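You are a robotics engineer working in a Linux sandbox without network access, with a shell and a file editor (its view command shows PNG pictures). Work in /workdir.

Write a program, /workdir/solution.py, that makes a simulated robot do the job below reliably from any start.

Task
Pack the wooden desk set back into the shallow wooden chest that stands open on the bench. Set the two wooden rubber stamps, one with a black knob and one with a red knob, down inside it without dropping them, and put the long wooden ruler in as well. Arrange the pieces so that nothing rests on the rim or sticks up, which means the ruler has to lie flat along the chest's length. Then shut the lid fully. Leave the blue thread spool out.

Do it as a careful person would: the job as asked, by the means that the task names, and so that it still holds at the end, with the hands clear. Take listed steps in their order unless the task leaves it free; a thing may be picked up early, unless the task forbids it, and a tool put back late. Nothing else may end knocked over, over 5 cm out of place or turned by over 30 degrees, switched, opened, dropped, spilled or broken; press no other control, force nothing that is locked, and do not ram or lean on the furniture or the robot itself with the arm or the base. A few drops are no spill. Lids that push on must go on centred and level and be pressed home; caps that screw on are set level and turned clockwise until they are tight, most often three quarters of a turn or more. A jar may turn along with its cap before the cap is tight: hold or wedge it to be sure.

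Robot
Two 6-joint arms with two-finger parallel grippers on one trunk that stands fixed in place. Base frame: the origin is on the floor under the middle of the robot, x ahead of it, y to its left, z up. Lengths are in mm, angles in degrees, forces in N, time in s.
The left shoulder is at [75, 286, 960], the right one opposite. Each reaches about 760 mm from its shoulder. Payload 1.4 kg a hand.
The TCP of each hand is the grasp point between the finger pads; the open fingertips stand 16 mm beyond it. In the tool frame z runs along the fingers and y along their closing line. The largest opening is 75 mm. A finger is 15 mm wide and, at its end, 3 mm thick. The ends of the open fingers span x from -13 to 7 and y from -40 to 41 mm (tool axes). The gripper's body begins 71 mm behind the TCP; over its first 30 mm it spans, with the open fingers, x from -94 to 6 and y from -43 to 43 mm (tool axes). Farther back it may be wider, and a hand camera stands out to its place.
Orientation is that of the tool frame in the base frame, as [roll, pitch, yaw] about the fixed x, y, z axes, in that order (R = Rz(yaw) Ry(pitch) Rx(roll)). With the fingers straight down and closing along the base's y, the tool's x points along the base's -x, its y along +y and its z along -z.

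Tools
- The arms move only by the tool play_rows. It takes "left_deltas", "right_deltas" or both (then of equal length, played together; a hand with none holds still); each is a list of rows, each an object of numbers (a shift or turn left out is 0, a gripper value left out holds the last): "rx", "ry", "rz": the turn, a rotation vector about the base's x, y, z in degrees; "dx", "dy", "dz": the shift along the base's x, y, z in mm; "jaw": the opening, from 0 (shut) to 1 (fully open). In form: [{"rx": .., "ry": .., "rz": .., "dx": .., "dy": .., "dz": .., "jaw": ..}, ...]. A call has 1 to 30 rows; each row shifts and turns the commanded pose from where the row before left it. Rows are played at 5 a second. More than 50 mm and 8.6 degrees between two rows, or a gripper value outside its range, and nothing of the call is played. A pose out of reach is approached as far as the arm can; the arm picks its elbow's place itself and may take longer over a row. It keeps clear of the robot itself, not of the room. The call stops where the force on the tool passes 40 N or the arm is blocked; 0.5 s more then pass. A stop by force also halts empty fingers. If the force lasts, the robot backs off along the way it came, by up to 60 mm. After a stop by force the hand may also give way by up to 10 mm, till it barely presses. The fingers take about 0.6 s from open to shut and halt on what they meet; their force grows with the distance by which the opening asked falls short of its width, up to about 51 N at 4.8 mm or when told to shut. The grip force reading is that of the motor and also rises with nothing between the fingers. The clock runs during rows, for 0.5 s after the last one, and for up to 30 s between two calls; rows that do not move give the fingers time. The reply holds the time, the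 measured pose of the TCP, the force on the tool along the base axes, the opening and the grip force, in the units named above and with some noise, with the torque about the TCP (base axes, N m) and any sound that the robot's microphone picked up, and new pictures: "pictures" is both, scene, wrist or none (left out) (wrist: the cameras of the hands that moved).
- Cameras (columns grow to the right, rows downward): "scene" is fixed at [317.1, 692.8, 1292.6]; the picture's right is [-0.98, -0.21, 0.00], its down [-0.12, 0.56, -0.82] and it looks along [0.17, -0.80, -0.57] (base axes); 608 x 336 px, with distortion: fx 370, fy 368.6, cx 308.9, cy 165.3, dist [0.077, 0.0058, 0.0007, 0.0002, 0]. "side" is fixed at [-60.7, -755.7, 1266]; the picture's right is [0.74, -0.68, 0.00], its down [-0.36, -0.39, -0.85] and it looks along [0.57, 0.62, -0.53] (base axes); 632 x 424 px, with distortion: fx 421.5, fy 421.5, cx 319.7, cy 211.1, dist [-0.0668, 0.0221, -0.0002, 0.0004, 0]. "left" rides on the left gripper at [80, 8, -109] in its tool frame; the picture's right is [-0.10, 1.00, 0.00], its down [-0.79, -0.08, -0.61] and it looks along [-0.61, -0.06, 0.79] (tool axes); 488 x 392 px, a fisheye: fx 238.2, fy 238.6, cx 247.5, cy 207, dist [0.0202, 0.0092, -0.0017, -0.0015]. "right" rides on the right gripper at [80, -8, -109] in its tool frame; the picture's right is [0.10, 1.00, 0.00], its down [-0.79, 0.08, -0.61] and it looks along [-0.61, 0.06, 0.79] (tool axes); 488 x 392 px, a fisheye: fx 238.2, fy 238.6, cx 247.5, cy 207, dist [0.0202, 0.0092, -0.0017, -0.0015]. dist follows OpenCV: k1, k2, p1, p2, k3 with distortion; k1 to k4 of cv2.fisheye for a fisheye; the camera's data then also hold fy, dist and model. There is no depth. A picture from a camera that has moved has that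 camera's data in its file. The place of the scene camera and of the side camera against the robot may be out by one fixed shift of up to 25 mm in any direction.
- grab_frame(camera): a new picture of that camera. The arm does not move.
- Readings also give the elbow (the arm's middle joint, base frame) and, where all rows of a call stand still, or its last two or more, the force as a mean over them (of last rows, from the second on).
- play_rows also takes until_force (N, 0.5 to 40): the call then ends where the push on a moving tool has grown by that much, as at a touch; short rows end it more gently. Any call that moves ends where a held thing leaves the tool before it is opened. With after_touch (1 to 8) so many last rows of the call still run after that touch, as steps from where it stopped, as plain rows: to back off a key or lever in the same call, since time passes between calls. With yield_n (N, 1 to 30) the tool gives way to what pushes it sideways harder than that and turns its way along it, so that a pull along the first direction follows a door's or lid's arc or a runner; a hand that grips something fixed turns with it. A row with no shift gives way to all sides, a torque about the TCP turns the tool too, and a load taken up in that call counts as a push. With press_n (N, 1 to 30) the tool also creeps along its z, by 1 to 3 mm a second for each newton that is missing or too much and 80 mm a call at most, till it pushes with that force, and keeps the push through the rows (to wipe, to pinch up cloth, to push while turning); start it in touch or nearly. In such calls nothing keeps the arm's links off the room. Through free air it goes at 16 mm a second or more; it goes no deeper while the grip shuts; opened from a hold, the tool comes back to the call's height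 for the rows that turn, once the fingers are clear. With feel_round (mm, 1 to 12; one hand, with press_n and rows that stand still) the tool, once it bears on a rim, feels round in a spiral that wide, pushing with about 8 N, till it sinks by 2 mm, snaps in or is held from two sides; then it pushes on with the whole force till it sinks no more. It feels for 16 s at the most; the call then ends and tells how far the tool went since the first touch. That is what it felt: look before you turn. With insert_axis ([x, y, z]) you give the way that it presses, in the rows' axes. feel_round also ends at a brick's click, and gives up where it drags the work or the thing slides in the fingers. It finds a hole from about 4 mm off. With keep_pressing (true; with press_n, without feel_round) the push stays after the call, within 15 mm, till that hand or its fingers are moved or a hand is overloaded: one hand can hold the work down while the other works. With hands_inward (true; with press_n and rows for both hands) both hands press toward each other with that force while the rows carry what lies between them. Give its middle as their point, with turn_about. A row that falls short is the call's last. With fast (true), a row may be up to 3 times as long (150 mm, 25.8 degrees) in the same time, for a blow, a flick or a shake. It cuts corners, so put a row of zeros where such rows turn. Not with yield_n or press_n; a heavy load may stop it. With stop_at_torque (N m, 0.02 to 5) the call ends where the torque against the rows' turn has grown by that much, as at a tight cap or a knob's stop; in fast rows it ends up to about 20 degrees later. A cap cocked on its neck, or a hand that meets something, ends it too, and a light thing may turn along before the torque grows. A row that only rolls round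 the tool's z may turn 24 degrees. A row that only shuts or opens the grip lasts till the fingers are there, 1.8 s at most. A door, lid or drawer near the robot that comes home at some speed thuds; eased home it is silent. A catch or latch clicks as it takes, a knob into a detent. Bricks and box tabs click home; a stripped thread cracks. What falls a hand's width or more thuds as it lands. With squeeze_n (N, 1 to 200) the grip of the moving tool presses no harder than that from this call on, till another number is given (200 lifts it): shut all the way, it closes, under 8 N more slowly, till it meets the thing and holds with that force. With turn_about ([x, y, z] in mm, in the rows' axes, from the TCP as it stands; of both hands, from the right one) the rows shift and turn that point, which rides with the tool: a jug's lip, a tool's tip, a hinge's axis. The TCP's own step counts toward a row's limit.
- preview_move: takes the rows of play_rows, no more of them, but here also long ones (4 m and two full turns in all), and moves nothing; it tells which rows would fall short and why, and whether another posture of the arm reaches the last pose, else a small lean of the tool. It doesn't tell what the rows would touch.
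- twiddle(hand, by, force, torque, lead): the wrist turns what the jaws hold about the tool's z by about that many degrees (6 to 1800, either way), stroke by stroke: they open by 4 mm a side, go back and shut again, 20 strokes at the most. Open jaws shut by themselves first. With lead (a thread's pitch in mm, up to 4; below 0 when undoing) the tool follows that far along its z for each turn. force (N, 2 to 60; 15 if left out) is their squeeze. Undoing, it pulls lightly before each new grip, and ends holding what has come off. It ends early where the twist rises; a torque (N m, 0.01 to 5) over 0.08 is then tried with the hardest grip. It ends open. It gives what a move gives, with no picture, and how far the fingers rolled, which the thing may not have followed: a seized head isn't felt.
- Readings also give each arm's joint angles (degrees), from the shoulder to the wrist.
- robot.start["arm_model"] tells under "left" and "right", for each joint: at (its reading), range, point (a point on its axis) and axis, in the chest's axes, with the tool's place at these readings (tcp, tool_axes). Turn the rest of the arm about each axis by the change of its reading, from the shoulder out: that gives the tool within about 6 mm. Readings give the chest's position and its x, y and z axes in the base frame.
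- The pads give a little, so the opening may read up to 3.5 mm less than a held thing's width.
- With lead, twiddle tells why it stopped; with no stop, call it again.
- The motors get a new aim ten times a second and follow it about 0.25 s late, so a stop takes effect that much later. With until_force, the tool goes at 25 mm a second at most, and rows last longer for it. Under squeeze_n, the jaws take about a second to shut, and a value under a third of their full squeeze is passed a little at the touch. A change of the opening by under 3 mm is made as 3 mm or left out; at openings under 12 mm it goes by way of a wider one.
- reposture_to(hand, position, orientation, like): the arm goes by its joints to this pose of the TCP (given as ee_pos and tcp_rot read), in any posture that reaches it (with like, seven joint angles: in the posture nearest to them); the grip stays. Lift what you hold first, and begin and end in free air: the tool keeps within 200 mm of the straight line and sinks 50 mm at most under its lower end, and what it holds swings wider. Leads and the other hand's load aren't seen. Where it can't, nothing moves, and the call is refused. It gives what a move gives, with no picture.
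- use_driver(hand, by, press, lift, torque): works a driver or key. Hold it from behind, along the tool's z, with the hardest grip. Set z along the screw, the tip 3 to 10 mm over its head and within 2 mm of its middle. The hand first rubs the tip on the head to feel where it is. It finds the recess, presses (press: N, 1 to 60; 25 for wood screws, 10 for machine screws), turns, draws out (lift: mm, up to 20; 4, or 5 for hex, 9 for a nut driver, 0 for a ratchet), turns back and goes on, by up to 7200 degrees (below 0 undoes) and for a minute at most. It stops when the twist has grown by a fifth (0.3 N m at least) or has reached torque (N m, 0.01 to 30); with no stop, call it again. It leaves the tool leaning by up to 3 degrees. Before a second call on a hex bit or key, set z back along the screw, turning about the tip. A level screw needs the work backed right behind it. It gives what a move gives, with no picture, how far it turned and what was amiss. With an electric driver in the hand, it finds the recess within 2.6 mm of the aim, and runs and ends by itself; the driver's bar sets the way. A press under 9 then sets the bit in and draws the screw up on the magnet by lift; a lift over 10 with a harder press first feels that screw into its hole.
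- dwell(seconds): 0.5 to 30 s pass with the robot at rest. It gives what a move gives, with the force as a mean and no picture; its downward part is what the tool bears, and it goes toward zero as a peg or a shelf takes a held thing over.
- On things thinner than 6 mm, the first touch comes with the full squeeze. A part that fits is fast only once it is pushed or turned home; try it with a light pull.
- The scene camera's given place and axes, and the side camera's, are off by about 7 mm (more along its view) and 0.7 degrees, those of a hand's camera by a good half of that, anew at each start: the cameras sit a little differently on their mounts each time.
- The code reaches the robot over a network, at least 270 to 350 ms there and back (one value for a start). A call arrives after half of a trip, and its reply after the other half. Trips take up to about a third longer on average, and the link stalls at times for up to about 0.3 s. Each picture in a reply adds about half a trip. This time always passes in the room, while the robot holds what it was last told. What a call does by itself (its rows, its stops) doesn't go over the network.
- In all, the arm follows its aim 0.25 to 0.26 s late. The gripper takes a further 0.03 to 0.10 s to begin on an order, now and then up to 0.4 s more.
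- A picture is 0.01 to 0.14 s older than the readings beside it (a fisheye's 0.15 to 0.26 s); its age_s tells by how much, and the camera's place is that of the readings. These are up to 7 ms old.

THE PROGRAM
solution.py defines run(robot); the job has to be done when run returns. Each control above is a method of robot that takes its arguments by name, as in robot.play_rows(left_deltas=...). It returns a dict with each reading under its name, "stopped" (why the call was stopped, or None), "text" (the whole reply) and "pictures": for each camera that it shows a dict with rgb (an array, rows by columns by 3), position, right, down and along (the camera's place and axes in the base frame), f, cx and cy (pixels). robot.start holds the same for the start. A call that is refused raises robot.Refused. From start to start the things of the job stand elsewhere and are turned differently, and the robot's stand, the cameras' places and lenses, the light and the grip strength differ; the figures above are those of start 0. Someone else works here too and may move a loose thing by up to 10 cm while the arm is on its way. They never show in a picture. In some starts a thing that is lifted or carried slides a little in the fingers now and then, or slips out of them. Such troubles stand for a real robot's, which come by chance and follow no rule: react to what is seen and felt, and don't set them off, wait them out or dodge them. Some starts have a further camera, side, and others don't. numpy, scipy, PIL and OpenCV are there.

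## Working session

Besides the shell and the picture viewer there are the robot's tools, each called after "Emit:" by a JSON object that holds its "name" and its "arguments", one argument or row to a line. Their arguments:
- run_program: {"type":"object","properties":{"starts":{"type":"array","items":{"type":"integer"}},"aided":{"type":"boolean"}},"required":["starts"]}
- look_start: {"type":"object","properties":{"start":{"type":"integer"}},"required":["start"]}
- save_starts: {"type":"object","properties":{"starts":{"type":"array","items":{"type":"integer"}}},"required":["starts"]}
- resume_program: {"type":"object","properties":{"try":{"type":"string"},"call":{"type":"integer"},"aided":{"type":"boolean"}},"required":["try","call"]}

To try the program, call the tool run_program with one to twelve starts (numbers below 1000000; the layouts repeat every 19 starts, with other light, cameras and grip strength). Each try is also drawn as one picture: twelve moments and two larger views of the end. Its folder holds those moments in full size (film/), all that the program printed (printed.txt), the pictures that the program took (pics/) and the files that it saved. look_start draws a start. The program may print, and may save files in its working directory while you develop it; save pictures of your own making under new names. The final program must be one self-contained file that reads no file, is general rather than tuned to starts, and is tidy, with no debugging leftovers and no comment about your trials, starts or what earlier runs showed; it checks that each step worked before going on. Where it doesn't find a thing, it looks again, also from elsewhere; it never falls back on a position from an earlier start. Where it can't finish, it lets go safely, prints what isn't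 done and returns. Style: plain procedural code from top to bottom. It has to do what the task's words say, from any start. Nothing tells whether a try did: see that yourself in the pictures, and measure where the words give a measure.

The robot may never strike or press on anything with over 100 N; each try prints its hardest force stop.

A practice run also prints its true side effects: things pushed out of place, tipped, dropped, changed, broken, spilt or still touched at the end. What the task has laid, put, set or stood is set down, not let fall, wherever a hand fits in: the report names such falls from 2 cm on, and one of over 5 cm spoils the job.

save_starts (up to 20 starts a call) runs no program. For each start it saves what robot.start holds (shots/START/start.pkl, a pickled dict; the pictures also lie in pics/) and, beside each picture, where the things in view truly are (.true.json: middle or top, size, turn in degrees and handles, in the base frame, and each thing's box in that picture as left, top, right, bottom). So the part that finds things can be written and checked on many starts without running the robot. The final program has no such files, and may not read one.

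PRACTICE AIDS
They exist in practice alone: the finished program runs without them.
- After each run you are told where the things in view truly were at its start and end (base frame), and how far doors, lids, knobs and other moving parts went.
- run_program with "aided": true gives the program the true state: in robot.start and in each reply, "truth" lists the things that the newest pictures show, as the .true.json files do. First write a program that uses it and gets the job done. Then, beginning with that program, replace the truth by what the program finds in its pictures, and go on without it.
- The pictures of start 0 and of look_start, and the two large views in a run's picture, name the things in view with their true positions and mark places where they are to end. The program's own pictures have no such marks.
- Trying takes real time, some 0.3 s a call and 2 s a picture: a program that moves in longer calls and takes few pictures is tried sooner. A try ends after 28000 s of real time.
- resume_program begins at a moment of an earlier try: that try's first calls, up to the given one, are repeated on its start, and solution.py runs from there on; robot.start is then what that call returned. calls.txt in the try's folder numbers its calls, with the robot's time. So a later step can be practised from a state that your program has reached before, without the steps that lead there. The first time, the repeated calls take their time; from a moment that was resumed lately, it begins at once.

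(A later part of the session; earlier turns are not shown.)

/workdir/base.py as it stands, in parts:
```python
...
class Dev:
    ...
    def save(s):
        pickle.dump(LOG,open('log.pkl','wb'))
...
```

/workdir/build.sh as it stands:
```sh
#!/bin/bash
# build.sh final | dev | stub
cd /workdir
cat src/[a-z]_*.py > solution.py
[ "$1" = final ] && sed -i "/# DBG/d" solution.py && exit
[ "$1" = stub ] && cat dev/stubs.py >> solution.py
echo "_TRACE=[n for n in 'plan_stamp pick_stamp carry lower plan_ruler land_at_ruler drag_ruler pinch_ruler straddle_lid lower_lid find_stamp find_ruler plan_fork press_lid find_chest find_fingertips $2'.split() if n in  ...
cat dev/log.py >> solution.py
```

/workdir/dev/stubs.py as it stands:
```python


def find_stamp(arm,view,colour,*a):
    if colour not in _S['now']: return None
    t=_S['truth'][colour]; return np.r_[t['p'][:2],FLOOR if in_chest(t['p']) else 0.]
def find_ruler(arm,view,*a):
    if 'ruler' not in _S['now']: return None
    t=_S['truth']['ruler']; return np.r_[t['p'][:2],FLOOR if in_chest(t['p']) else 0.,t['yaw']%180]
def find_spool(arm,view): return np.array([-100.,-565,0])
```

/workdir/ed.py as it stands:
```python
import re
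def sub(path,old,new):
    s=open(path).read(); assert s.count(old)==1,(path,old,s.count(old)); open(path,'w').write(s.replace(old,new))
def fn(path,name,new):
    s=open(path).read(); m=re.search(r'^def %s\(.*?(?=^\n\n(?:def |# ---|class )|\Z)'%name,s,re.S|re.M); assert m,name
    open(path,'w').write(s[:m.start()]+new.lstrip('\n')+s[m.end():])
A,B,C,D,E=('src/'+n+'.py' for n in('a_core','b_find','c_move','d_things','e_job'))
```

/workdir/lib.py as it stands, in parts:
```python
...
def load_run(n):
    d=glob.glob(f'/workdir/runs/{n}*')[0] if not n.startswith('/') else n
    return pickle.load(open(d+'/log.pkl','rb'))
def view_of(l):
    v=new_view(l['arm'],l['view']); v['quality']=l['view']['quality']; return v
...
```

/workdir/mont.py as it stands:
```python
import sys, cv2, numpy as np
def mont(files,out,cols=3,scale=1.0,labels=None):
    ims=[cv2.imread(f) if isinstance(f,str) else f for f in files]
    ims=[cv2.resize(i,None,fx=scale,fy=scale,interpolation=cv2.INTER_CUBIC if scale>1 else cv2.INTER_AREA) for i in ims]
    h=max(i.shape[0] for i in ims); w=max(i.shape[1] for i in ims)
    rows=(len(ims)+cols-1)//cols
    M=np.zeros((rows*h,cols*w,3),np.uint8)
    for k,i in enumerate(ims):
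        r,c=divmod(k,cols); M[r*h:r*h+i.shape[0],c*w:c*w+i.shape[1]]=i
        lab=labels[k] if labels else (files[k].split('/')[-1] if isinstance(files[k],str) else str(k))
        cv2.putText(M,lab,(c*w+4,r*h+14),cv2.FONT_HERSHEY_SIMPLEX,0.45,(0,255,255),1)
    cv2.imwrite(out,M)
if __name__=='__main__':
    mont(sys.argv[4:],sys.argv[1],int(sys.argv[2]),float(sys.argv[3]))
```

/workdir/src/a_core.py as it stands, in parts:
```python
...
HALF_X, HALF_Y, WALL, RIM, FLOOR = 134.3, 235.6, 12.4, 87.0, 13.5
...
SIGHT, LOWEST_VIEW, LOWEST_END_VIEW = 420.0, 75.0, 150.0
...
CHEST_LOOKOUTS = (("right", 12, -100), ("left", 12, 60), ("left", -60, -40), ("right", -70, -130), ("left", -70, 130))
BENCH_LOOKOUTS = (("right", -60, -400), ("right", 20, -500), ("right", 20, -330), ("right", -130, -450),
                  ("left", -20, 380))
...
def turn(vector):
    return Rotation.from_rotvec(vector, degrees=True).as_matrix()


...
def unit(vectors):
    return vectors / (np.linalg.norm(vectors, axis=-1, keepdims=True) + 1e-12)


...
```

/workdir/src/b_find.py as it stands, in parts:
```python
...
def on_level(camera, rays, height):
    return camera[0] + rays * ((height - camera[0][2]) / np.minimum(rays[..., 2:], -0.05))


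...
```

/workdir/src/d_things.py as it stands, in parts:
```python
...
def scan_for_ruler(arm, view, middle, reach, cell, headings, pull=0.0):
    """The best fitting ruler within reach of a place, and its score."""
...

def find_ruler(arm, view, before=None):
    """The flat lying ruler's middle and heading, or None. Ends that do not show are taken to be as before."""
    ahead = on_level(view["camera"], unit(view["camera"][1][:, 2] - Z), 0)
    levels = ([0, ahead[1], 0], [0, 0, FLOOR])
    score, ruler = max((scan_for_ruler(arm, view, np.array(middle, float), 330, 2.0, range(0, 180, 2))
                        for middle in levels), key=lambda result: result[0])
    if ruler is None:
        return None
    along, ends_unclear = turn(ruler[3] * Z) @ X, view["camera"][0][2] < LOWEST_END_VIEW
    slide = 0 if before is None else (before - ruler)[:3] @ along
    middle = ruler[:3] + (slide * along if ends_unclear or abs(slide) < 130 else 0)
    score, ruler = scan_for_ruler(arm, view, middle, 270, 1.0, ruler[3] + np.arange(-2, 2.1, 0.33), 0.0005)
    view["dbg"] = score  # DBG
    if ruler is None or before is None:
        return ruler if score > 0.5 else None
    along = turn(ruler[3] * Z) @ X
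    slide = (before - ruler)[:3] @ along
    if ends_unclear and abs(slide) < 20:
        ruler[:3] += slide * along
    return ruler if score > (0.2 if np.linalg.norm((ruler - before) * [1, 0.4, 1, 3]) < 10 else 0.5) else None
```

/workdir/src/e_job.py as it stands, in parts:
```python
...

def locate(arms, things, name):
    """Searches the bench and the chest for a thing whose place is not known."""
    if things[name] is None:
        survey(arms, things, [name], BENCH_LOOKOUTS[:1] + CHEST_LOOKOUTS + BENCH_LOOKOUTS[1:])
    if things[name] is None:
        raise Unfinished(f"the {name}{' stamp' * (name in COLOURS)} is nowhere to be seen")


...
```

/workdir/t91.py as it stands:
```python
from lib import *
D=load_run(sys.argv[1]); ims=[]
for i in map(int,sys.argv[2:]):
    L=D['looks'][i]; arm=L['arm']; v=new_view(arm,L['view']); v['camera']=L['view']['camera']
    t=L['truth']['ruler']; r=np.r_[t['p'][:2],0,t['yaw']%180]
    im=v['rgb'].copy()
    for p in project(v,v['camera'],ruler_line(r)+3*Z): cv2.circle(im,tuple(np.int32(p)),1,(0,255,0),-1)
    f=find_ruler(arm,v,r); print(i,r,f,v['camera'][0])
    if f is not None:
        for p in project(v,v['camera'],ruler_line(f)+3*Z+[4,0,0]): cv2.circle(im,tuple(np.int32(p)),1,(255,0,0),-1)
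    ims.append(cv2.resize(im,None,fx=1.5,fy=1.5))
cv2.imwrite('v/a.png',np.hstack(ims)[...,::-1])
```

```bash
cd /workdir && sed -n '/plan_ruler/,/carry/p' runs/035_start2011/trace.txt | grep -v "find_stamp\|    go" | cut -c1-200 | sed 's/bl(.*ru(/ru(/' | head -60
```

```text
[60 132.8] plan_ruler right  0 -> ([  -1. -426.    0.   90.],(40,5),-48,0) at [  50.7 -163.7  161.7] gap 55.7
[65 145.8]   look#17 right [  16.4 -470.4   89.8] q 0.00 inn [-0.  -0.   0.1] gap 58.6 ru(0,-425,0 y-90 t0) lid 92.0
[65 145.8] find_ruler right 1.37/0.00 [  -1. -426.    0.   90.] -> [  -5. -437.    0.   90.] 
[66 149.7] MOVED ruler [   0. -425.] [  76. -474.] -89.0
[67 150.7]   look#18 right [  12.1 -481.    27.8] q 0.00 inn [ 0.1 -0.1  0.1] gap 58.6 ru(76,-474,0 y-89 t0) lid 92.0
[67 150.7] find_ruler right 0.63/0.00 [  -5. -437.    0.   90.] -> [  69.  -436.6    0.    90.3] 
[67 150.7] land_at_ruler right   -> False at [  12.1 -481.    27.8] gap 58.6
[67 150.7] pinch_ruler right  (40,5) -> False at [  12.1 -481.    27.8] gap 58.6
[71 162.0]   look#19 right [ -59.8 -402.1  213.6] q 0.75 inn [1.7 0.3 2.2] gap 58.6 ru(76,-474,0 y-89 t0) lid 92.0
[71 162.0] find_ruler right 0.37/0.00 None -> None 
[73 168.1]   look#20 right [  18.1 -102.   215.9] q 0.75 inn [ 0.8 -2.9 -3.2] gap 58.6 ru(76,-474,0 y-89 t0) lid 92.0
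[73 168.1] find_ruler right 0.07/0.00 None -> None 
[76 178.1]   look#21 left [ 16.1  65.1 217.4] q 0.79 inn [ 0.   1.2 -1.4] gap 74.9 ru(76,-474,0 y-89 t0) lid 92.0
[76 178.1] find_ruler left 0.10/0.00 None -> None 
[78 182.7]   look#22 left [-59.4 -42.3 208.6] q 0.80 inn [-0.3  1.3 -0.4] gap 74.9 ru(76,-474,0 y-89 t0) lid 92.0
[78 182.7] find_ruler left 0.01/0.00 None -> None 
[81 192.6]   look#23 right [ -69.2 -129.6  217.9] q 0.77 inn [ 0.7  0.9 -0.4] gap 58.6 ru(76,-474,0 y-89 t0) lid 92.0
[81 192.6] find_ruler right 0.22/0.00 None -> None 
[84 201.9]   look#24 left [-64.2 127.  217.1] q 0.68 inn [ 1.5 -0.7  0.4] gap 74.9 ru(76,-474,0 y-89 t0) lid 92.0
[84 201.9] find_ruler left 0.14/0.00 None -> None 
[87 211.6]   look#25 right [  25.5 -496.5  219.2] q 0.82 inn [2.4 3.7 2.2] gap 58.6 ru(76,-474,0 y-89 t0) lid 92.0
[87 211.6] find_ruler right 1.30/0.00 None -> [  77.1 -474.5    0.    90.6] 
[87 211.6] plan_ruler right  0 -> ([  50. -402.    0.   90.],(40,5),-48,0) at [  25.5 -496.5  219.2] gap 58.6
[91 221.5]   look#26 right [  77.3 -478.8   86.9] q 0.81 inn [-0.  -1.9  0.5] gap 74.6 ru(76,-474,0 y-89 t0) lid 92.0
[91 221.5] find_ruler right 1.32/0.00 [  77.1 -474.5    0.    90.6] -> [  78.  -507.1    0.    91. ] 
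[91 221.5] land_at_ruler right   -> False at [  77.3 -478.8   86.9] gap 74.6
[91 221.5] drag_ruler right  [  50. -402.    0.   90.] -> None at [  77.3 -478.8   86.9] gap 74.6
[94 228.8]   look#27 right [ -59.9 -399.6  214.1] q 0.75 inn [-0.4 -0.5  0.6] gap 74.6 ru(76,-474,0 y-89 t0) lid 92.0
[94 228.8] find_ruler right 0.32/0.00 None -> None 
[96 234.8]   look#28 right [  17.2 -101.7  214.1] q 0.76 inn [ 0.  -2.6 -3.6] gap 74.6 ru(76,-474,0 y-89 t0) lid 92.0
[96 234.8] find_ruler right 0.02/0.00 None -> None 
[99 244.7]   look#29 left [ 13.1  61.9 217.5] q 0.79 inn [-0.4  0.4 -0.5] gap 74.9 ru(76,-474,0 y-89 t0) lid 92.0
[99 244.7] find_ruler left 0.01/0.00 None -> None 
[101 249.2]   look#30 left [-58.5 -40.7 209.6] q 0.80 inn [-0.   0.5 -0. ] gap 74.9 ru(76,-474,0 y-89 t0) lid 92.0
[101 249.2] find_ruler left 0.00/0.00 None -> None 
[104 259.3]   look#31 right [ -66.1 -130.8  216.9] q 0.76 inn [ 0.2  1.  -0. ] gap 74.6 ru(76,-474,0 y-89 t0) lid 92.0
[104 259.3] find_ruler right 0.22/0.00 None -> None 
[107 268.5]   look#32 left [-66.9 129.7 217.9] q 0.68 inn [ 1.7 -0.8  0.6] gap 74.9 ru(76,-474,0 y-89 t0) lid 92.0
[107 268.5] find_ruler left 0.00/0.00 None -> None 
[110 278.1]   look#33 right [  25.4 -496.2  218.1] q 0.82 inn [2.5 3.5 1.6] gap 74.6 ru(76,-474,0 y-89 t0) lid 92.0
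[110 278.1] find_ruler right 1.33/0.00 None -> [  76.3 -476.3    0.    90.6] 
[110 278.1] plan_ruler right  1 -> ([  76.3 -476.3    0.    90.6],(40,5),-48,0) at [  25.4 -496.2  218.1] gap 74.6
[114 290.7]   look#34 right [  92.  -522.4   88. ] q 0.00 inn [ 0.1 -0.1 -0. ] gap 59.5 ru(76,-474,0 y-89 t0) lid 92.0
[114 290.7] find_ruler right 0.94/0.00 [  76.3 -476.3    0.    90.6] -> [  77.1 -484.3    0.    90.6] 
[116 297.1]   look#35 right [  92.9 -528.3   28.9] q 0.00 inn [0. 0. 0.] gap 59.5 ru(76,-474,0 y-89 t0) lid 92.0
[116 297.1] find_ruler right 0.66/0.00 [  77.1 -484.3    0.    90.6] -> [  79.  -484.3    0.    90.6] 
[118 305.7] land_at_ruler right   -> True at [  81.  -526.    14.6] gap 59.5
[121 313.2] pinch_ruler right  (40,5) -> True at [  80.7 -527.2   16.2] gap 33.0
[127 331.0]   look#36 right [-44.8 -79.  140.7] q 0.71 inn [ 3.7 -3.7 -2. ] gap 33.0 ru(-46,-28,118 y-91 t1) lid 92.0
[131 340.4] lower right [-48.  -96.6  32.4] R -> None at [-46.8 -96.1  30.8] gap 33.0
[131 340.4] carry right [-48.  -96.6  32.4] R ((0,25,110),(0,25,60),(0,0,14)) -> True at [-46.8 -96.1  30.8] gap 33.0
```

```bash
cd /workdir && python3 t91.py 035_start2011 26 27
```

```text
26 [  76. -474.    0.   91.] [  78.  -507.1    0.    91. ] [ -45.9 -487.9  151.9]
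27 [  76. -474.    0.   91.] None [-151.8 -406.8  318.8]
```

View /workdir/v/a.png

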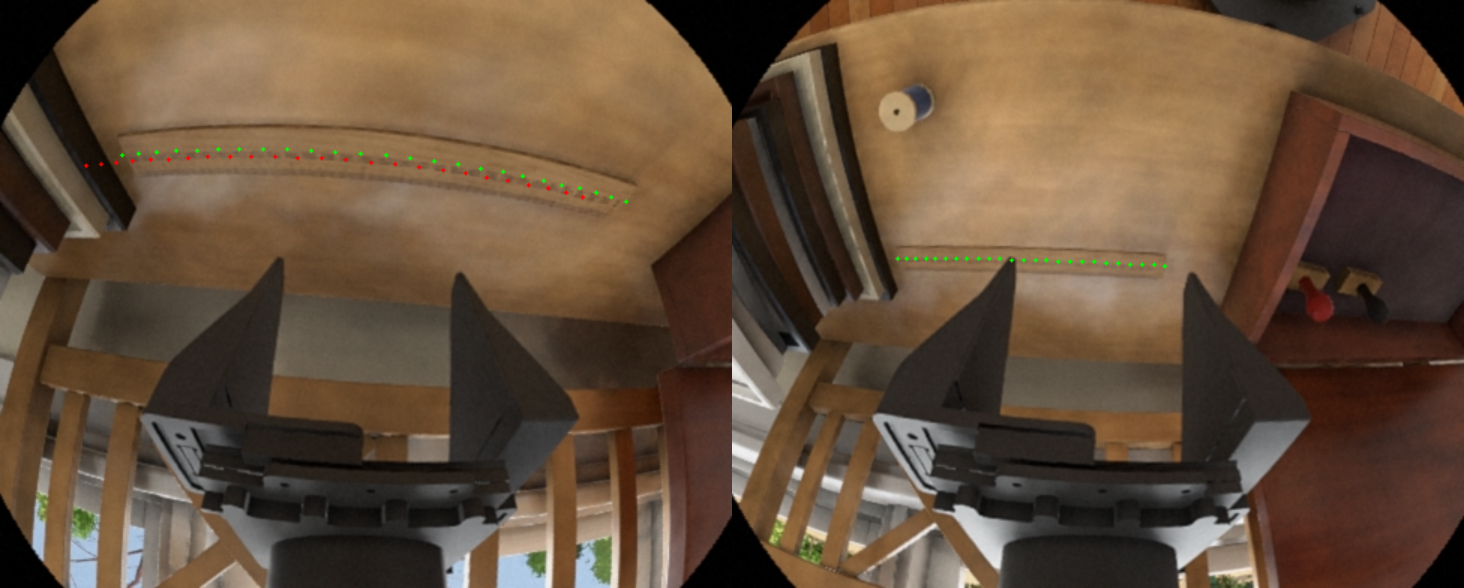

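```bash
cd /workdir && cat > t93.py <<'E'
import lib
from lib import *
L=load_run(sys.argv[1])['looks'][int(sys.argv[2])]; arm=L['arm']; v=view_of(L)
got=[]
_rs=lib.ruler_signs
def rs(s,c,i):
    r=_rs(s,c,i); got.append((s,r)); return r
lib.ruler_signs=rs
t=L['truth']['ruler']; mid=np.r_[t['p'][:2],0]
print(scan_for_ruler(arm,v,mid,270,1.0,[t['yaw']%180],0.0005))
s,r=got[-1]
np.set_printoptions(precision=1,linewidth=250)
k=max(r,key=lambda k:cv2.blur(k,(307,1),borderType=cv2.BORDER_CONSTANT).max())
row=cv2.blur(k,(307,1),borderType=cv2.BORDER_CONSTANT).max(1).argmax()
print(' '.join('%d:%.1f'%(c-270,k[row,c-5:c+5].mean()) for c in range(50,500,10)))
im=np.clip((s[row-40:row+40,:,0]-3.5)/2,0,1)*255; kn=s[row-40:row+40,:,1]*255; sg=np.clip(k[row-40:row+40]*80+80,0,255)
cv2.imwrite('v/a.png',cv2.resize(np.vstack([im,kn,sg]).astype(np.uint8),None,fx=2,fy=2))
E
python3 t93.py 035_start2011 26
```

```text
(np.float32(1.5706677), array([  77., -472.,    0.,   91.]))
-220:0.0 -210:0.0 -200:0.0 -190:0.0 -180:0.0 -170:0.0 -160:-0.4 -150:0.3 -140:1.4 -130:1.4 -120:1.4 -110:1.7 -100:1.6 -90:1.5 -80:1.4 -70:1.2 -60:1.3 -50:1.7 -40:1.9 -30:2.0 -20:2.0 -10:1.8 0:1.8 10:1.8 20:1.6 30:1.6 40:1.8 50:1.8 60:1.6 70:1.8 80:2.0 90:1.7 100:1.7 110:1.3 120:1.4 130:1.5 140:1.5 150:0.8 160:-0.1 170:-0.3 180:-0.2 190:-0.3 200:-0.3 210:-0.4 220:-0.6
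```

View /workdir/v/a.png

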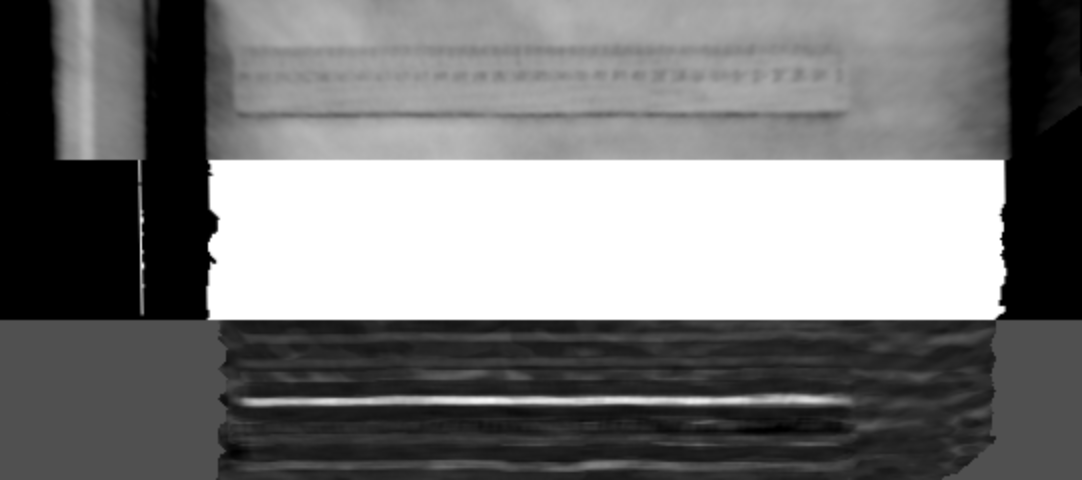

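```bash
cd /workdir && cat > t96.py <<'E'
import lib
from lib import *
L=load_run(sys.argv[1])['looks'][int(sys.argv[2])]; arm=L['arm']; v=view_of(L)
_s=lib.scan_for_ruler
def s(a,b,m,*k):
    r=_s(a,b,m,*k); print(m,k[:2],r); return r
lib.scan_for_ruler=s
t=L['truth']['ruler']; r=np.r_[t['p'][:2],0,t['yaw']%180]
print(r,find_ruler(arm,v,r))
E
python3 t96.py 035_start2011 26;python3 t96.py 035_start2011 27; python3 t96.py 035_start2011 17
```

```text
[   0.  -480.2    0. ] (330, 2.0) (np.float32(0.52252626), array([  78. , -624.2,    0. ,   90. ]))
[ 0.   0.  13.5] (330, 2.0) (0.0, None)
[  78.  -624.2    0. ] (270, 1.0) (np.float32(1.3246373), array([  78. , -507.1,    0. ,   91. ]))
[  76. -474.    0.   91.] [  78.  -507.1    0.    91. ]
[   0.  -395.9    0. ] (330, 2.0) (np.float32(0.06192473), array([  74. , -287.9,    0. ,   90. ]))
[ 0.   0.  13.5] (330, 2.0) (np.float32(0.03010415), array([39.6, 19.7, 13.5, 98. ]))
[  74.  -287.9    0. ] (270, 1.0) (np.float32(0.32285216), array([  75.4, -408.9,    0. ,   90.6]))
[  76. -474.    0.   91.] None
[   0.  -484.9    0. ] (330, 2.0) (np.float32(1.0786508), array([  -6. , -438.9,    0. ,   90. ]))
[ 0.   0.  13.5] (330, 2.0) (0.0, None)
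[  -6. -425.    0.] (270, 1.0) (np.float32(1.3735402), array([  -5., -437.,    0.,   90.]))
[   0. -425.    0.   90.] [  -5. -437.    0.   90.]
```

```bash
cd /workdir && cat > t97.py <<'E'
from lib import *
from multiprocessing import Pool
import os
if not os.path.exists('BEN.pkl'):
    out=[]
    for d in sorted(glob.glob('/workdir/runs/02[6-9]_*')+glob.glob('/workdir/runs/03*')):
        if not os.path.exists(d+'/log.pkl'): continue
        D=load_run(d); k=0
        for i,L in enumerate(D['looks']):
            t=L['truth'].get('ruler')
            if t and t['foot']<3 and L['arm']['side']=='right' and L['view']['camera'][0][1]<-330 and L['arm']['gap']>50:
                if L['caller']=='look_at' or (L['caller']=='still_there' and L['arm']['gap']>58): out.append((os.path.basename(d),i,L))
            elif t and 10<t['foot']<15 and L['arm']['gap']>40 and L['caller'] in('look_at','look_back') and k<2 and L['truth'].get('lid',92)>85:
                k+=1; out.append((os.path.basename(d),i,L))
    pickle.dump(out,open('BEN.pkl','wb'))
DB=pickle.load(open('BEN.pkl','rb'))
def one(x):
    n,i,L=x; v=view_of(L); t=L['truth']['ruler']; r=np.r_[t['p'][:2],FLOOR*(t['foot']>5),t['yaw']%180]
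    f=find_ruler(L['arm'],v,None if L['caller']=='look_at' and t['foot']<5 else r)
    return [np.nan]*3 if f is None else [*((f-r)[:3]@turn(r[3]*Z))[:2],f[3]-r[3]]
with Pool(2) as p: R=np.array(p.map(one,DB))
np.save(sys.argv[1],R)
kind=np.array([('in' if L['truth']['ruler']['foot']>5 else L['caller']) for _,_,L in DB])
for k in sorted(set(kind)):
    e=R[kind==k]; idx=np.nonzero(kind==k)[0]; bad=(np.abs(e[:,0])>16)|(np.abs(e[:,1])>7)|(np.abs(e[:,2])>2.5)
    print(k,len(e),'none',[(DB[j][0][:3]+'_'+DB[j][0][9:],DB[j][1]) for j in idx[np.isnan(e[:,0])]][:12],'\n  bad',[(DB[j][0][:3]+'_'+DB[j][0][9:],DB[j][1],R[j].round().astype(int).tolist()) for j in idx[bad]][:12],'\n  mean',np.nanmean(e,0),'sd',np.nanstd(e,0))
E
time python3 t97.py old.npy
```

```text
in 110 none [('028_172', 30)] 
  bad [] 
  mean [ 0.5 -1.5  0.1] sd [1.7 1.5 0.6]
look_at 131 none [('034_2001', 19), ('035_2011', 19), ('035_2011', 27)] 
  bad [] 
  mean [-4.  -0.9  0.1] sd [2.1 1.4 0.3]
still_there 272 none [('026_125', 29), ('026_125', 34), ('026_139', 18), ('034_2001', 18)] 
  bad [('026_125', 37, [0, -15, 0]), ('026_139', 23, [-24, -2, 1]), ('029_200', 25, [-5, -15, -1]), ('029_200', 26, [0, -13, 0]), ('029_200', 31, [-8, -15, 0]), ('029_200', 32, [0, -14, 0]), ('029_200', 37, [-10, -14, 0]), ('029_200', 38, [0, -15, 0]), ('029_200', 43, [-5, -14, 0]), ('029_200', 44, [0, -16, 0]), ('030_220', 33, [0, -7, 0]), ('033_1037', 31, [0, -8, 1])] 
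  mean [-1.9 -0.9  0.1] sd [3.9 3.4 0.4]
real	5m34.271s
user	10m33.043s
sys	0m23.487s
```

```bash
cd /workdir && python3 - <<'E'
from ed import *
fn(D,'find_ruler','''
def find_ruler(arm, view, before=None):
    """The flat lying ruler's middle and heading, or None. Ends that do not show are taken to be as before."""
    ahead = on_level(view["camera"], unit(view["camera"][1][:, 2] - Z), 0)
    levels, ends_unclear = ([0, ahead[1], 0], [0, 0, FLOOR]), view["camera"][0][2] < LOWEST_END_VIEW
    score, ruler = max((scan_for_ruler(arm, view, np.array(middle, float), 330, 2.0, range(0, 180, 2))
                        for middle in levels), key=lambda result: result[0])
    for turns in (np.linspace(-2, 2, 9), np.linspace(-1, 1, 7)):
        if ruler is not None:
            middle = slid(ruler, before, np.inf if ends_unclear else 130)[:3]
            score, ruler = scan_for_ruler(arm, view, middle, 270, 1.0, ruler[3] + turns, 0.0005)
    view["dbg"] = score  # DBG
    if ruler is None or before is None:
        return ruler if score > 0.5 else None
    ruler = slid(ruler, before, 20 if ends_unclear else 0)
    return ruler if score > (0.2 if np.linalg.norm((ruler - before) * [1, 0.4, 1, 3]) < 10 else 0.5) else None
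''')
sub(D,'''def find_ruler(''','''def slid(ruler, before, limit):
    """A ruler slid along its length to where it was before, if that is known and within the limit."""
    along = np.r_[turn(ruler[3] * Z) @ X, 0]
    slide = 0 if before is None else (before - ruler) @ along
    return ruler + slide * along if abs(slide) < limit else ruler


def find_ruler(''')
import glob
p=[p for p in glob.glob('src/*.py') if 'def locate' in open(p).read()][0]
sub(p,'BENCH_LOOKOUTS[:1] + CHEST_LOOKOUTS + BENCH_LOOKOUTS[1:]','BENCH_LOOKOUTS[:2] + CHEST_LOOKOUTS + BENCH_LOOKOUTS[2:]')
E
time python3 t97.py new.npy
```

```text
in 110 none [('028_172', 30)] 
  bad [] 
  mean [ 0.5 -1.4  0.1] sd [1.7 1.5 0.5]
look_at 131 none [('034_2001', 19)] 
  bad [] 
  mean [-4.2 -0.9  0.2] sd [2.  1.4 0.3]
still_there 272 none [('026_125', 29), ('026_139', 18), ('034_2001', 18)] 
  bad [('026_125', 34, [0, -17, -1]), ('026_125', 37, [0, -15, 0]), ('029_200', 25, [-6, -15, 0]), ('029_200', 26, [0, -13, 0]), ('029_200', 31, [-8, -15, 0]), ('029_200', 32, [0, -14, 0]), ('029_200', 37, [-10, -14, 0]), ('029_200', 38, [0, -15, 0]), ('029_200', 43, [-4, -14, 0]), ('029_200', 44, [0, -16, 0]), ('030_220', 33, [0, -7, 0]), ('033_1037', 31, [0, -8, 0])] 
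  mean [-1.7 -0.9  0.1] sd [3.  3.5 0.4]
real	8m15.349s
user	15m40.748s
sys	0m36.058s
```

```bash
cd /workdir && ./build.sh final && cp solution.py sol_final_036.py && awk 'length>120' solution.py | wc -l; grep -n -i "dbg\|debug\|truth\|open(" solution.py; python3 -c "import solution"; md5sum solution.py; sed -n '/^def slid/,/^# ---/p' solution.py; sed -n '/^def pack_ruler/,/^# ---/p' solution.py
```

```text
0
1b175a80236c3f1b57f70fcf0ad0db62  solution.py
def slid(ruler, before, limit):
    """A ruler slid along its length to where it was before, if that is known and within the limit."""
    along = np.r_[turn(ruler[3] * Z) @ X, 0]
    slide = 0 if before is None else (before - ruler) @ along
    return ruler + slide * along if abs(slide) < limit else ruler


def find_ruler(arm, view, before=None):
    """The flat lying ruler's middle and heading, or None. Ends that do not show are taken to be as before."""
    ahead = on_level(view["camera"], unit(view["camera"][1][:, 2] - Z), 0)
    levels, ends_unclear = ([0, ahead[1], 0], [0, 0, FLOOR]), view["camera"][0][2] < LOWEST_END_VIEW
    score, ruler = max((scan_for_ruler(arm, view, np.array(middle, float), 330, 2.0, range(0, 180, 2))
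                        for middle in levels), key=lambda result: result[0])
    for turns in (np.linspace(-2, 2, 9), np.linspace(-1, 1, 7)):
        if ruler is not None:
            middle = slid(ruler, before, np.inf if ends_unclear else 130)[:3]
            score, ruler = scan_for_ruler(arm, view, middle, 270, 1.0, ruler[3] + turns, 0.0005)
    if ruler is None or before is None:
        return ruler if score > 0.5 else None
    ruler = slid(ruler, before, 20 if ends_unclear else 0)
    return ruler if score > (0.2 if np.linalg.norm((ruler - before) * [1, 0.4, 1, 3]) < 10 else 0.5) else None


# ------------------------------------------------------------------ looking about
def pack_ruler(arms, things):
    arm, drags = arms["right"], 0
    for _ in range(14):
        locate(arms, things, "ruler")
        if ruler_packed(things["ruler"]):
            return
        plan = plan_ruler(arm, things, drags)
        if plan is None:
            things.update(ruler=None, spool=None)
            continue
        place, hold, x, roll = plan
        take_turn(arms, arm)
        drags = 0 if place is things["ruler"] else drags + 1
        goal, laid = laying(x, roll), False
        if drags:
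            drag_ruler(arm, things, place)
        else:
            laid = pinch_ruler(arm, things, hold) and carry(arm, *pinch_pose(goal, *hold, roll), RULER_APPROACH)
            set_jaw(arm, max(arm["gap"], RULER_WIDTH + 10), 3)
        things["ruler"] = goal if laid else None
        if laid:
            look_back(arm, things, "ruler")
    raise Unfinished("the ruler could not be laid in the chest")


# ------------------------------------------------------------------ lid
```

Emit:
{"name": "run_program", "arguments": {
  "starts": [3002,3003,3004,3005,3006,3007,3008,3009,3010]
}}

```text
start 3002: the program ran to its end; ended at 407 s after 181 calls; force stops 0; side effects: none; picture: runs/036_start3002/film.png
truly, at the start (base frame, mm): rubber stamp middle [440.0, -240.0, 492.0], turned -90.0 degrees; silverware chest top [540.0, 85.0, 468.0], turned -90.0 degrees; rubber stamp middle [440.0, -360.0, 492.0], turned -90.0 degrees; ruler middle [540.0, -340.0, 456.0], turned -90.0 degrees; silverware chest lid middle [693.0, 85.0, 681.0], turned to 92.0 degrees (shut 0.0, open 92.0)
truly, at the end (base frame, mm): rubber stamp middle [595.0, -72.0, 504.0], turned -106.0 degrees; silverware chest top [540.0, 85.0, 468.0], turned -90.0 degrees; rubber stamp middle [601.0, 153.0, 504.0], turned -41.0 degrees; ruler middle [506.0, 35.0, 468.0], turned -90.0 degrees; silverware chest lid middle [540.0, 85.0, 555.0], turned to -0.0 degrees (shut 0.0, open 92.0)
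truly, parts that move: silverware chest lid turns from 0 (shut) to 92 (open) degrees: 92 at the start, -0 to 92 on the way, -0 at the end; box corner sash lock turns from 0 (shut) to 80 (open) degrees: -0 at the start, -0 to -0 on the way, -0 at the end
Done: the stamps and the ruler are in the chest, and its lid is shut.

start 3003: the program ran to its end; ended at 430 s after 185 calls; force stops 0; side effects: none; picture: runs/036_start3003/film.png
truly, at the start (base frame, mm): rubber stamp middle [440.0, -140.0, 492.0], turned -90.0 degrees; silverware chest top [540.0, 185.0, 468.0], turned -90.0 degrees; rubber stamp middle [440.0, -260.0, 492.0], turned -90.0 degrees; ruler middle [540.0, -240.0, 456.0], turned -90.0 degrees; silverware chest lid middle [693.0, 185.0, 681.0], turned to 92.0 degrees (shut 0.0, open 92.0)
truly, at the end (base frame, mm): rubber stamp middle [603.0, 117.0, 504.0], turned -75.0 degrees; silverware chest top [540.0, 185.0, 468.0], turned -90.0 degrees; rubber stamp middle [595.0, 251.0, 504.0], turned -58.0 degrees; ruler middle [513.0, 133.0, 468.0], turned -89.0 degrees; silverware chest lid middle [540.0, 185.0, 555.0], turned to -0.0 degrees (shut 0.0, open 92.0)
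truly, parts that move: silverware chest lid turns from 0 (shut) to 92 (open) degrees: 92 at the start, -0 to 92 on the way, -0 at the end; box corner sash lock turns from 0 (shut) to 80 (open) degrees: -0 at the start, -0 to -0 on the way, -0 at the end
Done: the stamps and the ruler are in the chest, and its lid is shut.

start 3004: the program ran to its end; ended at 506 s after 213 calls; force stops 0; side effects: none; picture: runs/036_start3004/film.png
truly, at the start (base frame, mm): rubber stamp middle [440.0, -140.0, 492.0], turned -90.0 degrees; silverware chest top [540.0, 185.0, 468.0], turned -90.0 degrees; rubber stamp middle [440.0, -260.0, 492.0], turned -90.0 degrees; ruler middle [540.0, -240.0, 456.0], turned -90.0 degrees; silverware chest lid middle [693.0, 185.0, 681.0], turned to 92.0 degrees (shut 0.0, open 92.0)
truly, at the end (base frame, mm): rubber stamp middle [606.0, 253.0, 504.0], turned -77.0 degrees; silverware chest top [540.0, 185.0, 468.0], turned -90.0 degrees; rubber stamp middle [597.0, 344.0, 504.0], turned -50.0 degrees; ruler middle [516.0, 133.0, 468.0], turned -88.0 degrees; silverware chest lid middle [540.0, 185.0, 555.0], turned to -0.0 degrees (shut 0.0, open 92.0)
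truly, parts that move: silverware chest lid turns from 0 (shut) to 92 (open) degrees: 92 at the start, -0 to 92 on the way, -0 at the end; box corner sash lock turns from 0 (shut) to 80 (open) degrees: -0 at the start, -0 to -0 on the way, -0 at the end
Done: the stamps and the ruler are in the chest, and its lid is shut.

start 3005: the program ran to its end; ended at 505 s after 219 calls; force stops 0; side effects: none; picture: runs/036_start3005/film.png
truly, at the start (base frame, mm): rubber stamp middle [440.0, -240.0, 492.0], turned -90.0 degrees; silverware chest top [540.0, 85.0, 468.0], turned -90.0 degrees; rubber stamp middle [440.0, -360.0, 492.0], turned -90.0 degrees; ruler middle [540.0, -340.0, 456.0], turned -90.0 degrees; silverware chest lid middle [693.0, 85.0, 681.0], turned to 92.0 degrees (shut 0.0, open 92.0)
truly, at the end (base frame, mm): rubber stamp middle [601.0, 153.0, 504.0], turned -73.0 degrees; silverware chest top [540.0, 85.0, 468.0], turned -90.0 degrees; rubber stamp middle [598.0, 246.0, 504.0], turned -16.0 degrees; ruler middle [516.0, 28.0, 468.0], turned -90.0 degrees; silverware chest lid middle [540.0, 85.0, 555.0], turned to -0.0 degrees (shut 0.0, open 92.0)
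truly, parts that move: silverware chest lid turns from 0 (shut) to 92 (open) degrees: 92 at the start, -0 to 92 on the way, -0 at the end; box corner sash lock turns from 0 (shut) to 80 (open) degrees: -0 at the start, -0 to -0 on the way, -0 at the end
Done: the stamps and the ruler are in the chest, and its lid is shut.

start 3006: the program ran to its end; ended at 338 s after 152 calls; force stops 0; side effects: none; picture: runs/036_start3006/film.png
truly, at the start (base frame, mm): rubber stamp middle [340.0, -240.0, 492.0], turned -90.0 degrees; silverware chest top [440.0, 85.0, 468.0], turned -90.0 degrees; rubber stamp middle [340.0, -360.0, 492.0], turned -90.0 degrees; ruler middle [440.0, -340.0, 456.0], turned -90.0 degrees; silverware chest lid middle [593.0, 85.0, 681.0], turned to 92.0 degrees (shut 0.0, open 92.0)
truly, at the end (base frame, mm): rubber stamp middle [497.0, 17.0, 504.0], turned -66.0 degrees; silverware chest top [440.0, 85.0, 468.0], turned -90.0 degrees; rubber stamp middle [491.0, -72.0, 504.0], turned -97.0 degrees; ruler middle [395.0, 35.0, 468.0], turned -90.0 degrees; silverware chest lid middle [440.0, 85.0, 555.0], turned to -0.0 degrees (shut 0.0, open 92.0)
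truly, parts that move: silverware chest lid turns from 0 (shut) to 92 (open) degrees: 92 at the start, -0 to 92 on the way, -0 at the end; box corner sash lock turns from 0 (shut) to 80 (open) degrees: -0 at the start, -0 to -0 on the way, -0 at the end
Done: the stamps and the ruler are in the chest, and its lid is shut.

start 3007: the program ran to its end; ended at 307 s after 139 calls; force stops 0; side effects: none; picture: runs/036_start3007/film.png
truly, at the start (base frame, mm): rubber stamp middle [340.0, -290.0, 492.0], turned -90.0 degrees; silverware chest top [440.0, 35.0, 468.0], turned -90.0 degrees; rubber stamp middle [340.0, -410.0, 492.0], turned -90.0 degrees; ruler middle [440.0, -390.0, 456.0], turned -90.0 degrees; silverware chest lid middle [593.0, 35.0, 681.0], turned to 92.0 degrees (shut 0.0, open 92.0)
truly, at the end (base frame, mm): rubber stamp middle [497.0, -34.0, 504.0], turned -75.0 degrees; silverware chest top [440.0, 35.0, 468.0], turned -90.0 degrees; rubber stamp middle [493.0, -123.0, 504.0], turned -77.0 degrees; ruler middle [392.0, -12.0, 468.0], turned -91.0 degrees; silverware chest lid middle [440.0, 35.0, 555.0], turned to -0.0 degrees (shut 0.0, open 92.0)
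truly, parts that move: silverware chest lid turns from 0 (shut) to 92 (open) degrees: 92 at the start, -0 to 92 on the way, -0 at the end; box corner sash lock turns from 0 (shut) to 80 (open) degrees: -0 at the start, -0 to -0 on the way, -0 at the end; box corner window crank turns from 0 (shut) to 2160 (open) degrees: -0 at the start, -0 to -0 on the way, -0 at the end
Done: the stamps and the ruler are in the chest, and its lid is shut.

start 3008: the program ran to its end; ended at 339 s after 151 calls; force stops 0; side effects: none; picture: runs/036_start3008/film.png
truly, at the start (base frame, mm): rubber stamp middle [340.0, -340.0, 492.0], turned -90.0 degrees; silverware chest top [440.0, -15.0, 468.0], turned -90.0 degrees; rubber stamp middle [340.0, -460.0, 492.0], turned -90.0 degrees; ruler middle [440.0, -440.0, 456.0], turned -90.0 degrees; silverware chest lid middle [593.0, -15.0, 681.0], turned to 92.0 degrees (shut 0.0, open 92.0)
truly, at the end (base frame, mm): rubber stamp middle [493.0, -87.0, 504.0], turned -70.0 degrees; silverware chest top [440.0, -15.0, 468.0], turned -90.0 degrees; rubber stamp middle [496.0, 57.0, 504.0], turned -21.0 degrees; ruler middle [387.0, -69.0, 468.0], turned -90.0 degrees; silverware chest lid middle [440.0, -15.0, 555.0], turned to -0.0 degrees (shut 0.0, open 92.0)
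truly, parts that move: silverware chest lid turns from 0 (shut) to 92 (open) degrees: 92 at the start, -0 to 92 on the way, -0 at the end; box corner sash lock turns from 0 (shut) to 80 (open) degrees: -0 at the start, -0 to -0 on the way, -0 at the end
Done: the stamps and the ruler are in the chest, and its lid is shut.

start 3009: the program ran to its end; ended at 315 s after 143 calls; force stops 0; side effects: none; picture: runs/036_start3009/film.png
truly, at the start (base frame, mm): rubber stamp middle [390.0, -240.0, 492.0], turned -90.0 degrees; silverware chest top [490.0, 85.0, 468.0], turned -90.0 degrees; rubber stamp middle [390.0, -360.0, 492.0], turned -90.0 degrees; ruler middle [490.0, -340.0, 456.0], turned -90.0 degrees; silverware chest lid middle [643.0, 85.0, 681.0], turned to 92.0 degrees (shut 0.0, open 92.0)
truly, at the end (base frame, mm): rubber stamp middle [548.0, 17.0, 504.0], turned -66.0 degrees; silverware chest top [490.0, 85.0, 468.0], turned -90.0 degrees; rubber stamp middle [544.0, -76.0, 504.0], turned -83.0 degrees; ruler middle [465.0, 35.0, 468.0], turned -89.0 degrees; silverware chest lid middle [490.0, 85.0, 555.0], turned to -0.0 degrees (shut 0.0, open 92.0)
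truly, parts that move: silverware chest lid turns from 0 (shut) to 92 (open) degrees: 92 at the start, -0 to 92 on the way, -0 at the end; box corner sash lock turns from 0 (shut) to 80 (open) degrees: -0 at the start, -0 to -0 on the way, -0 at the end
Done: the stamps and the ruler are in the chest, and its lid is shut.

start 3010: the program ran to its end; ended at 417 s after 187 calls; force stops 0; side effects: none; picture: runs/036_start3010/film.png
truly, at the start (base frame, mm): rubber stamp middle [440.0, -240.0, 492.0], turned -90.0 degrees; silverware chest top [540.0, 85.0, 468.0], turned -90.0 degrees; rubber stamp middle [440.0, -360.0, 492.0], turned -90.0 degrees; ruler middle [540.0, -340.0, 456.0], turned -90.0 degrees; silverware chest lid middle [693.0, 85.0, 681.0], turned to 92.0 degrees (shut 0.0, open 92.0)
truly, at the end (base frame, mm): rubber stamp middle [593.0, -75.0, 504.0], turned -91.0 degrees; silverware chest top [540.0, 85.0, 468.0], turned -90.0 degrees; rubber stamp middle [597.0, 154.0, 504.0], turned -40.0 degrees; ruler middle [514.0, 35.0, 468.0], turned -88.0 degrees; silverware chest lid middle [540.0, 85.0, 555.0], turned to -0.0 degrees (shut 0.0, open 92.0)
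truly, parts that move: silverware chest lid turns from 0 (shut) to 92 (open) degrees: 92 at the start, -0 to 92 on the way, -0 at the end; box corner sash lock turns from 0 (shut) to 80 (open) degrees: -0 at the start, -0 to -0 on the way, -0 at the end
Done: the stamps and the ruler are in the chest, and its lid is shut.
```

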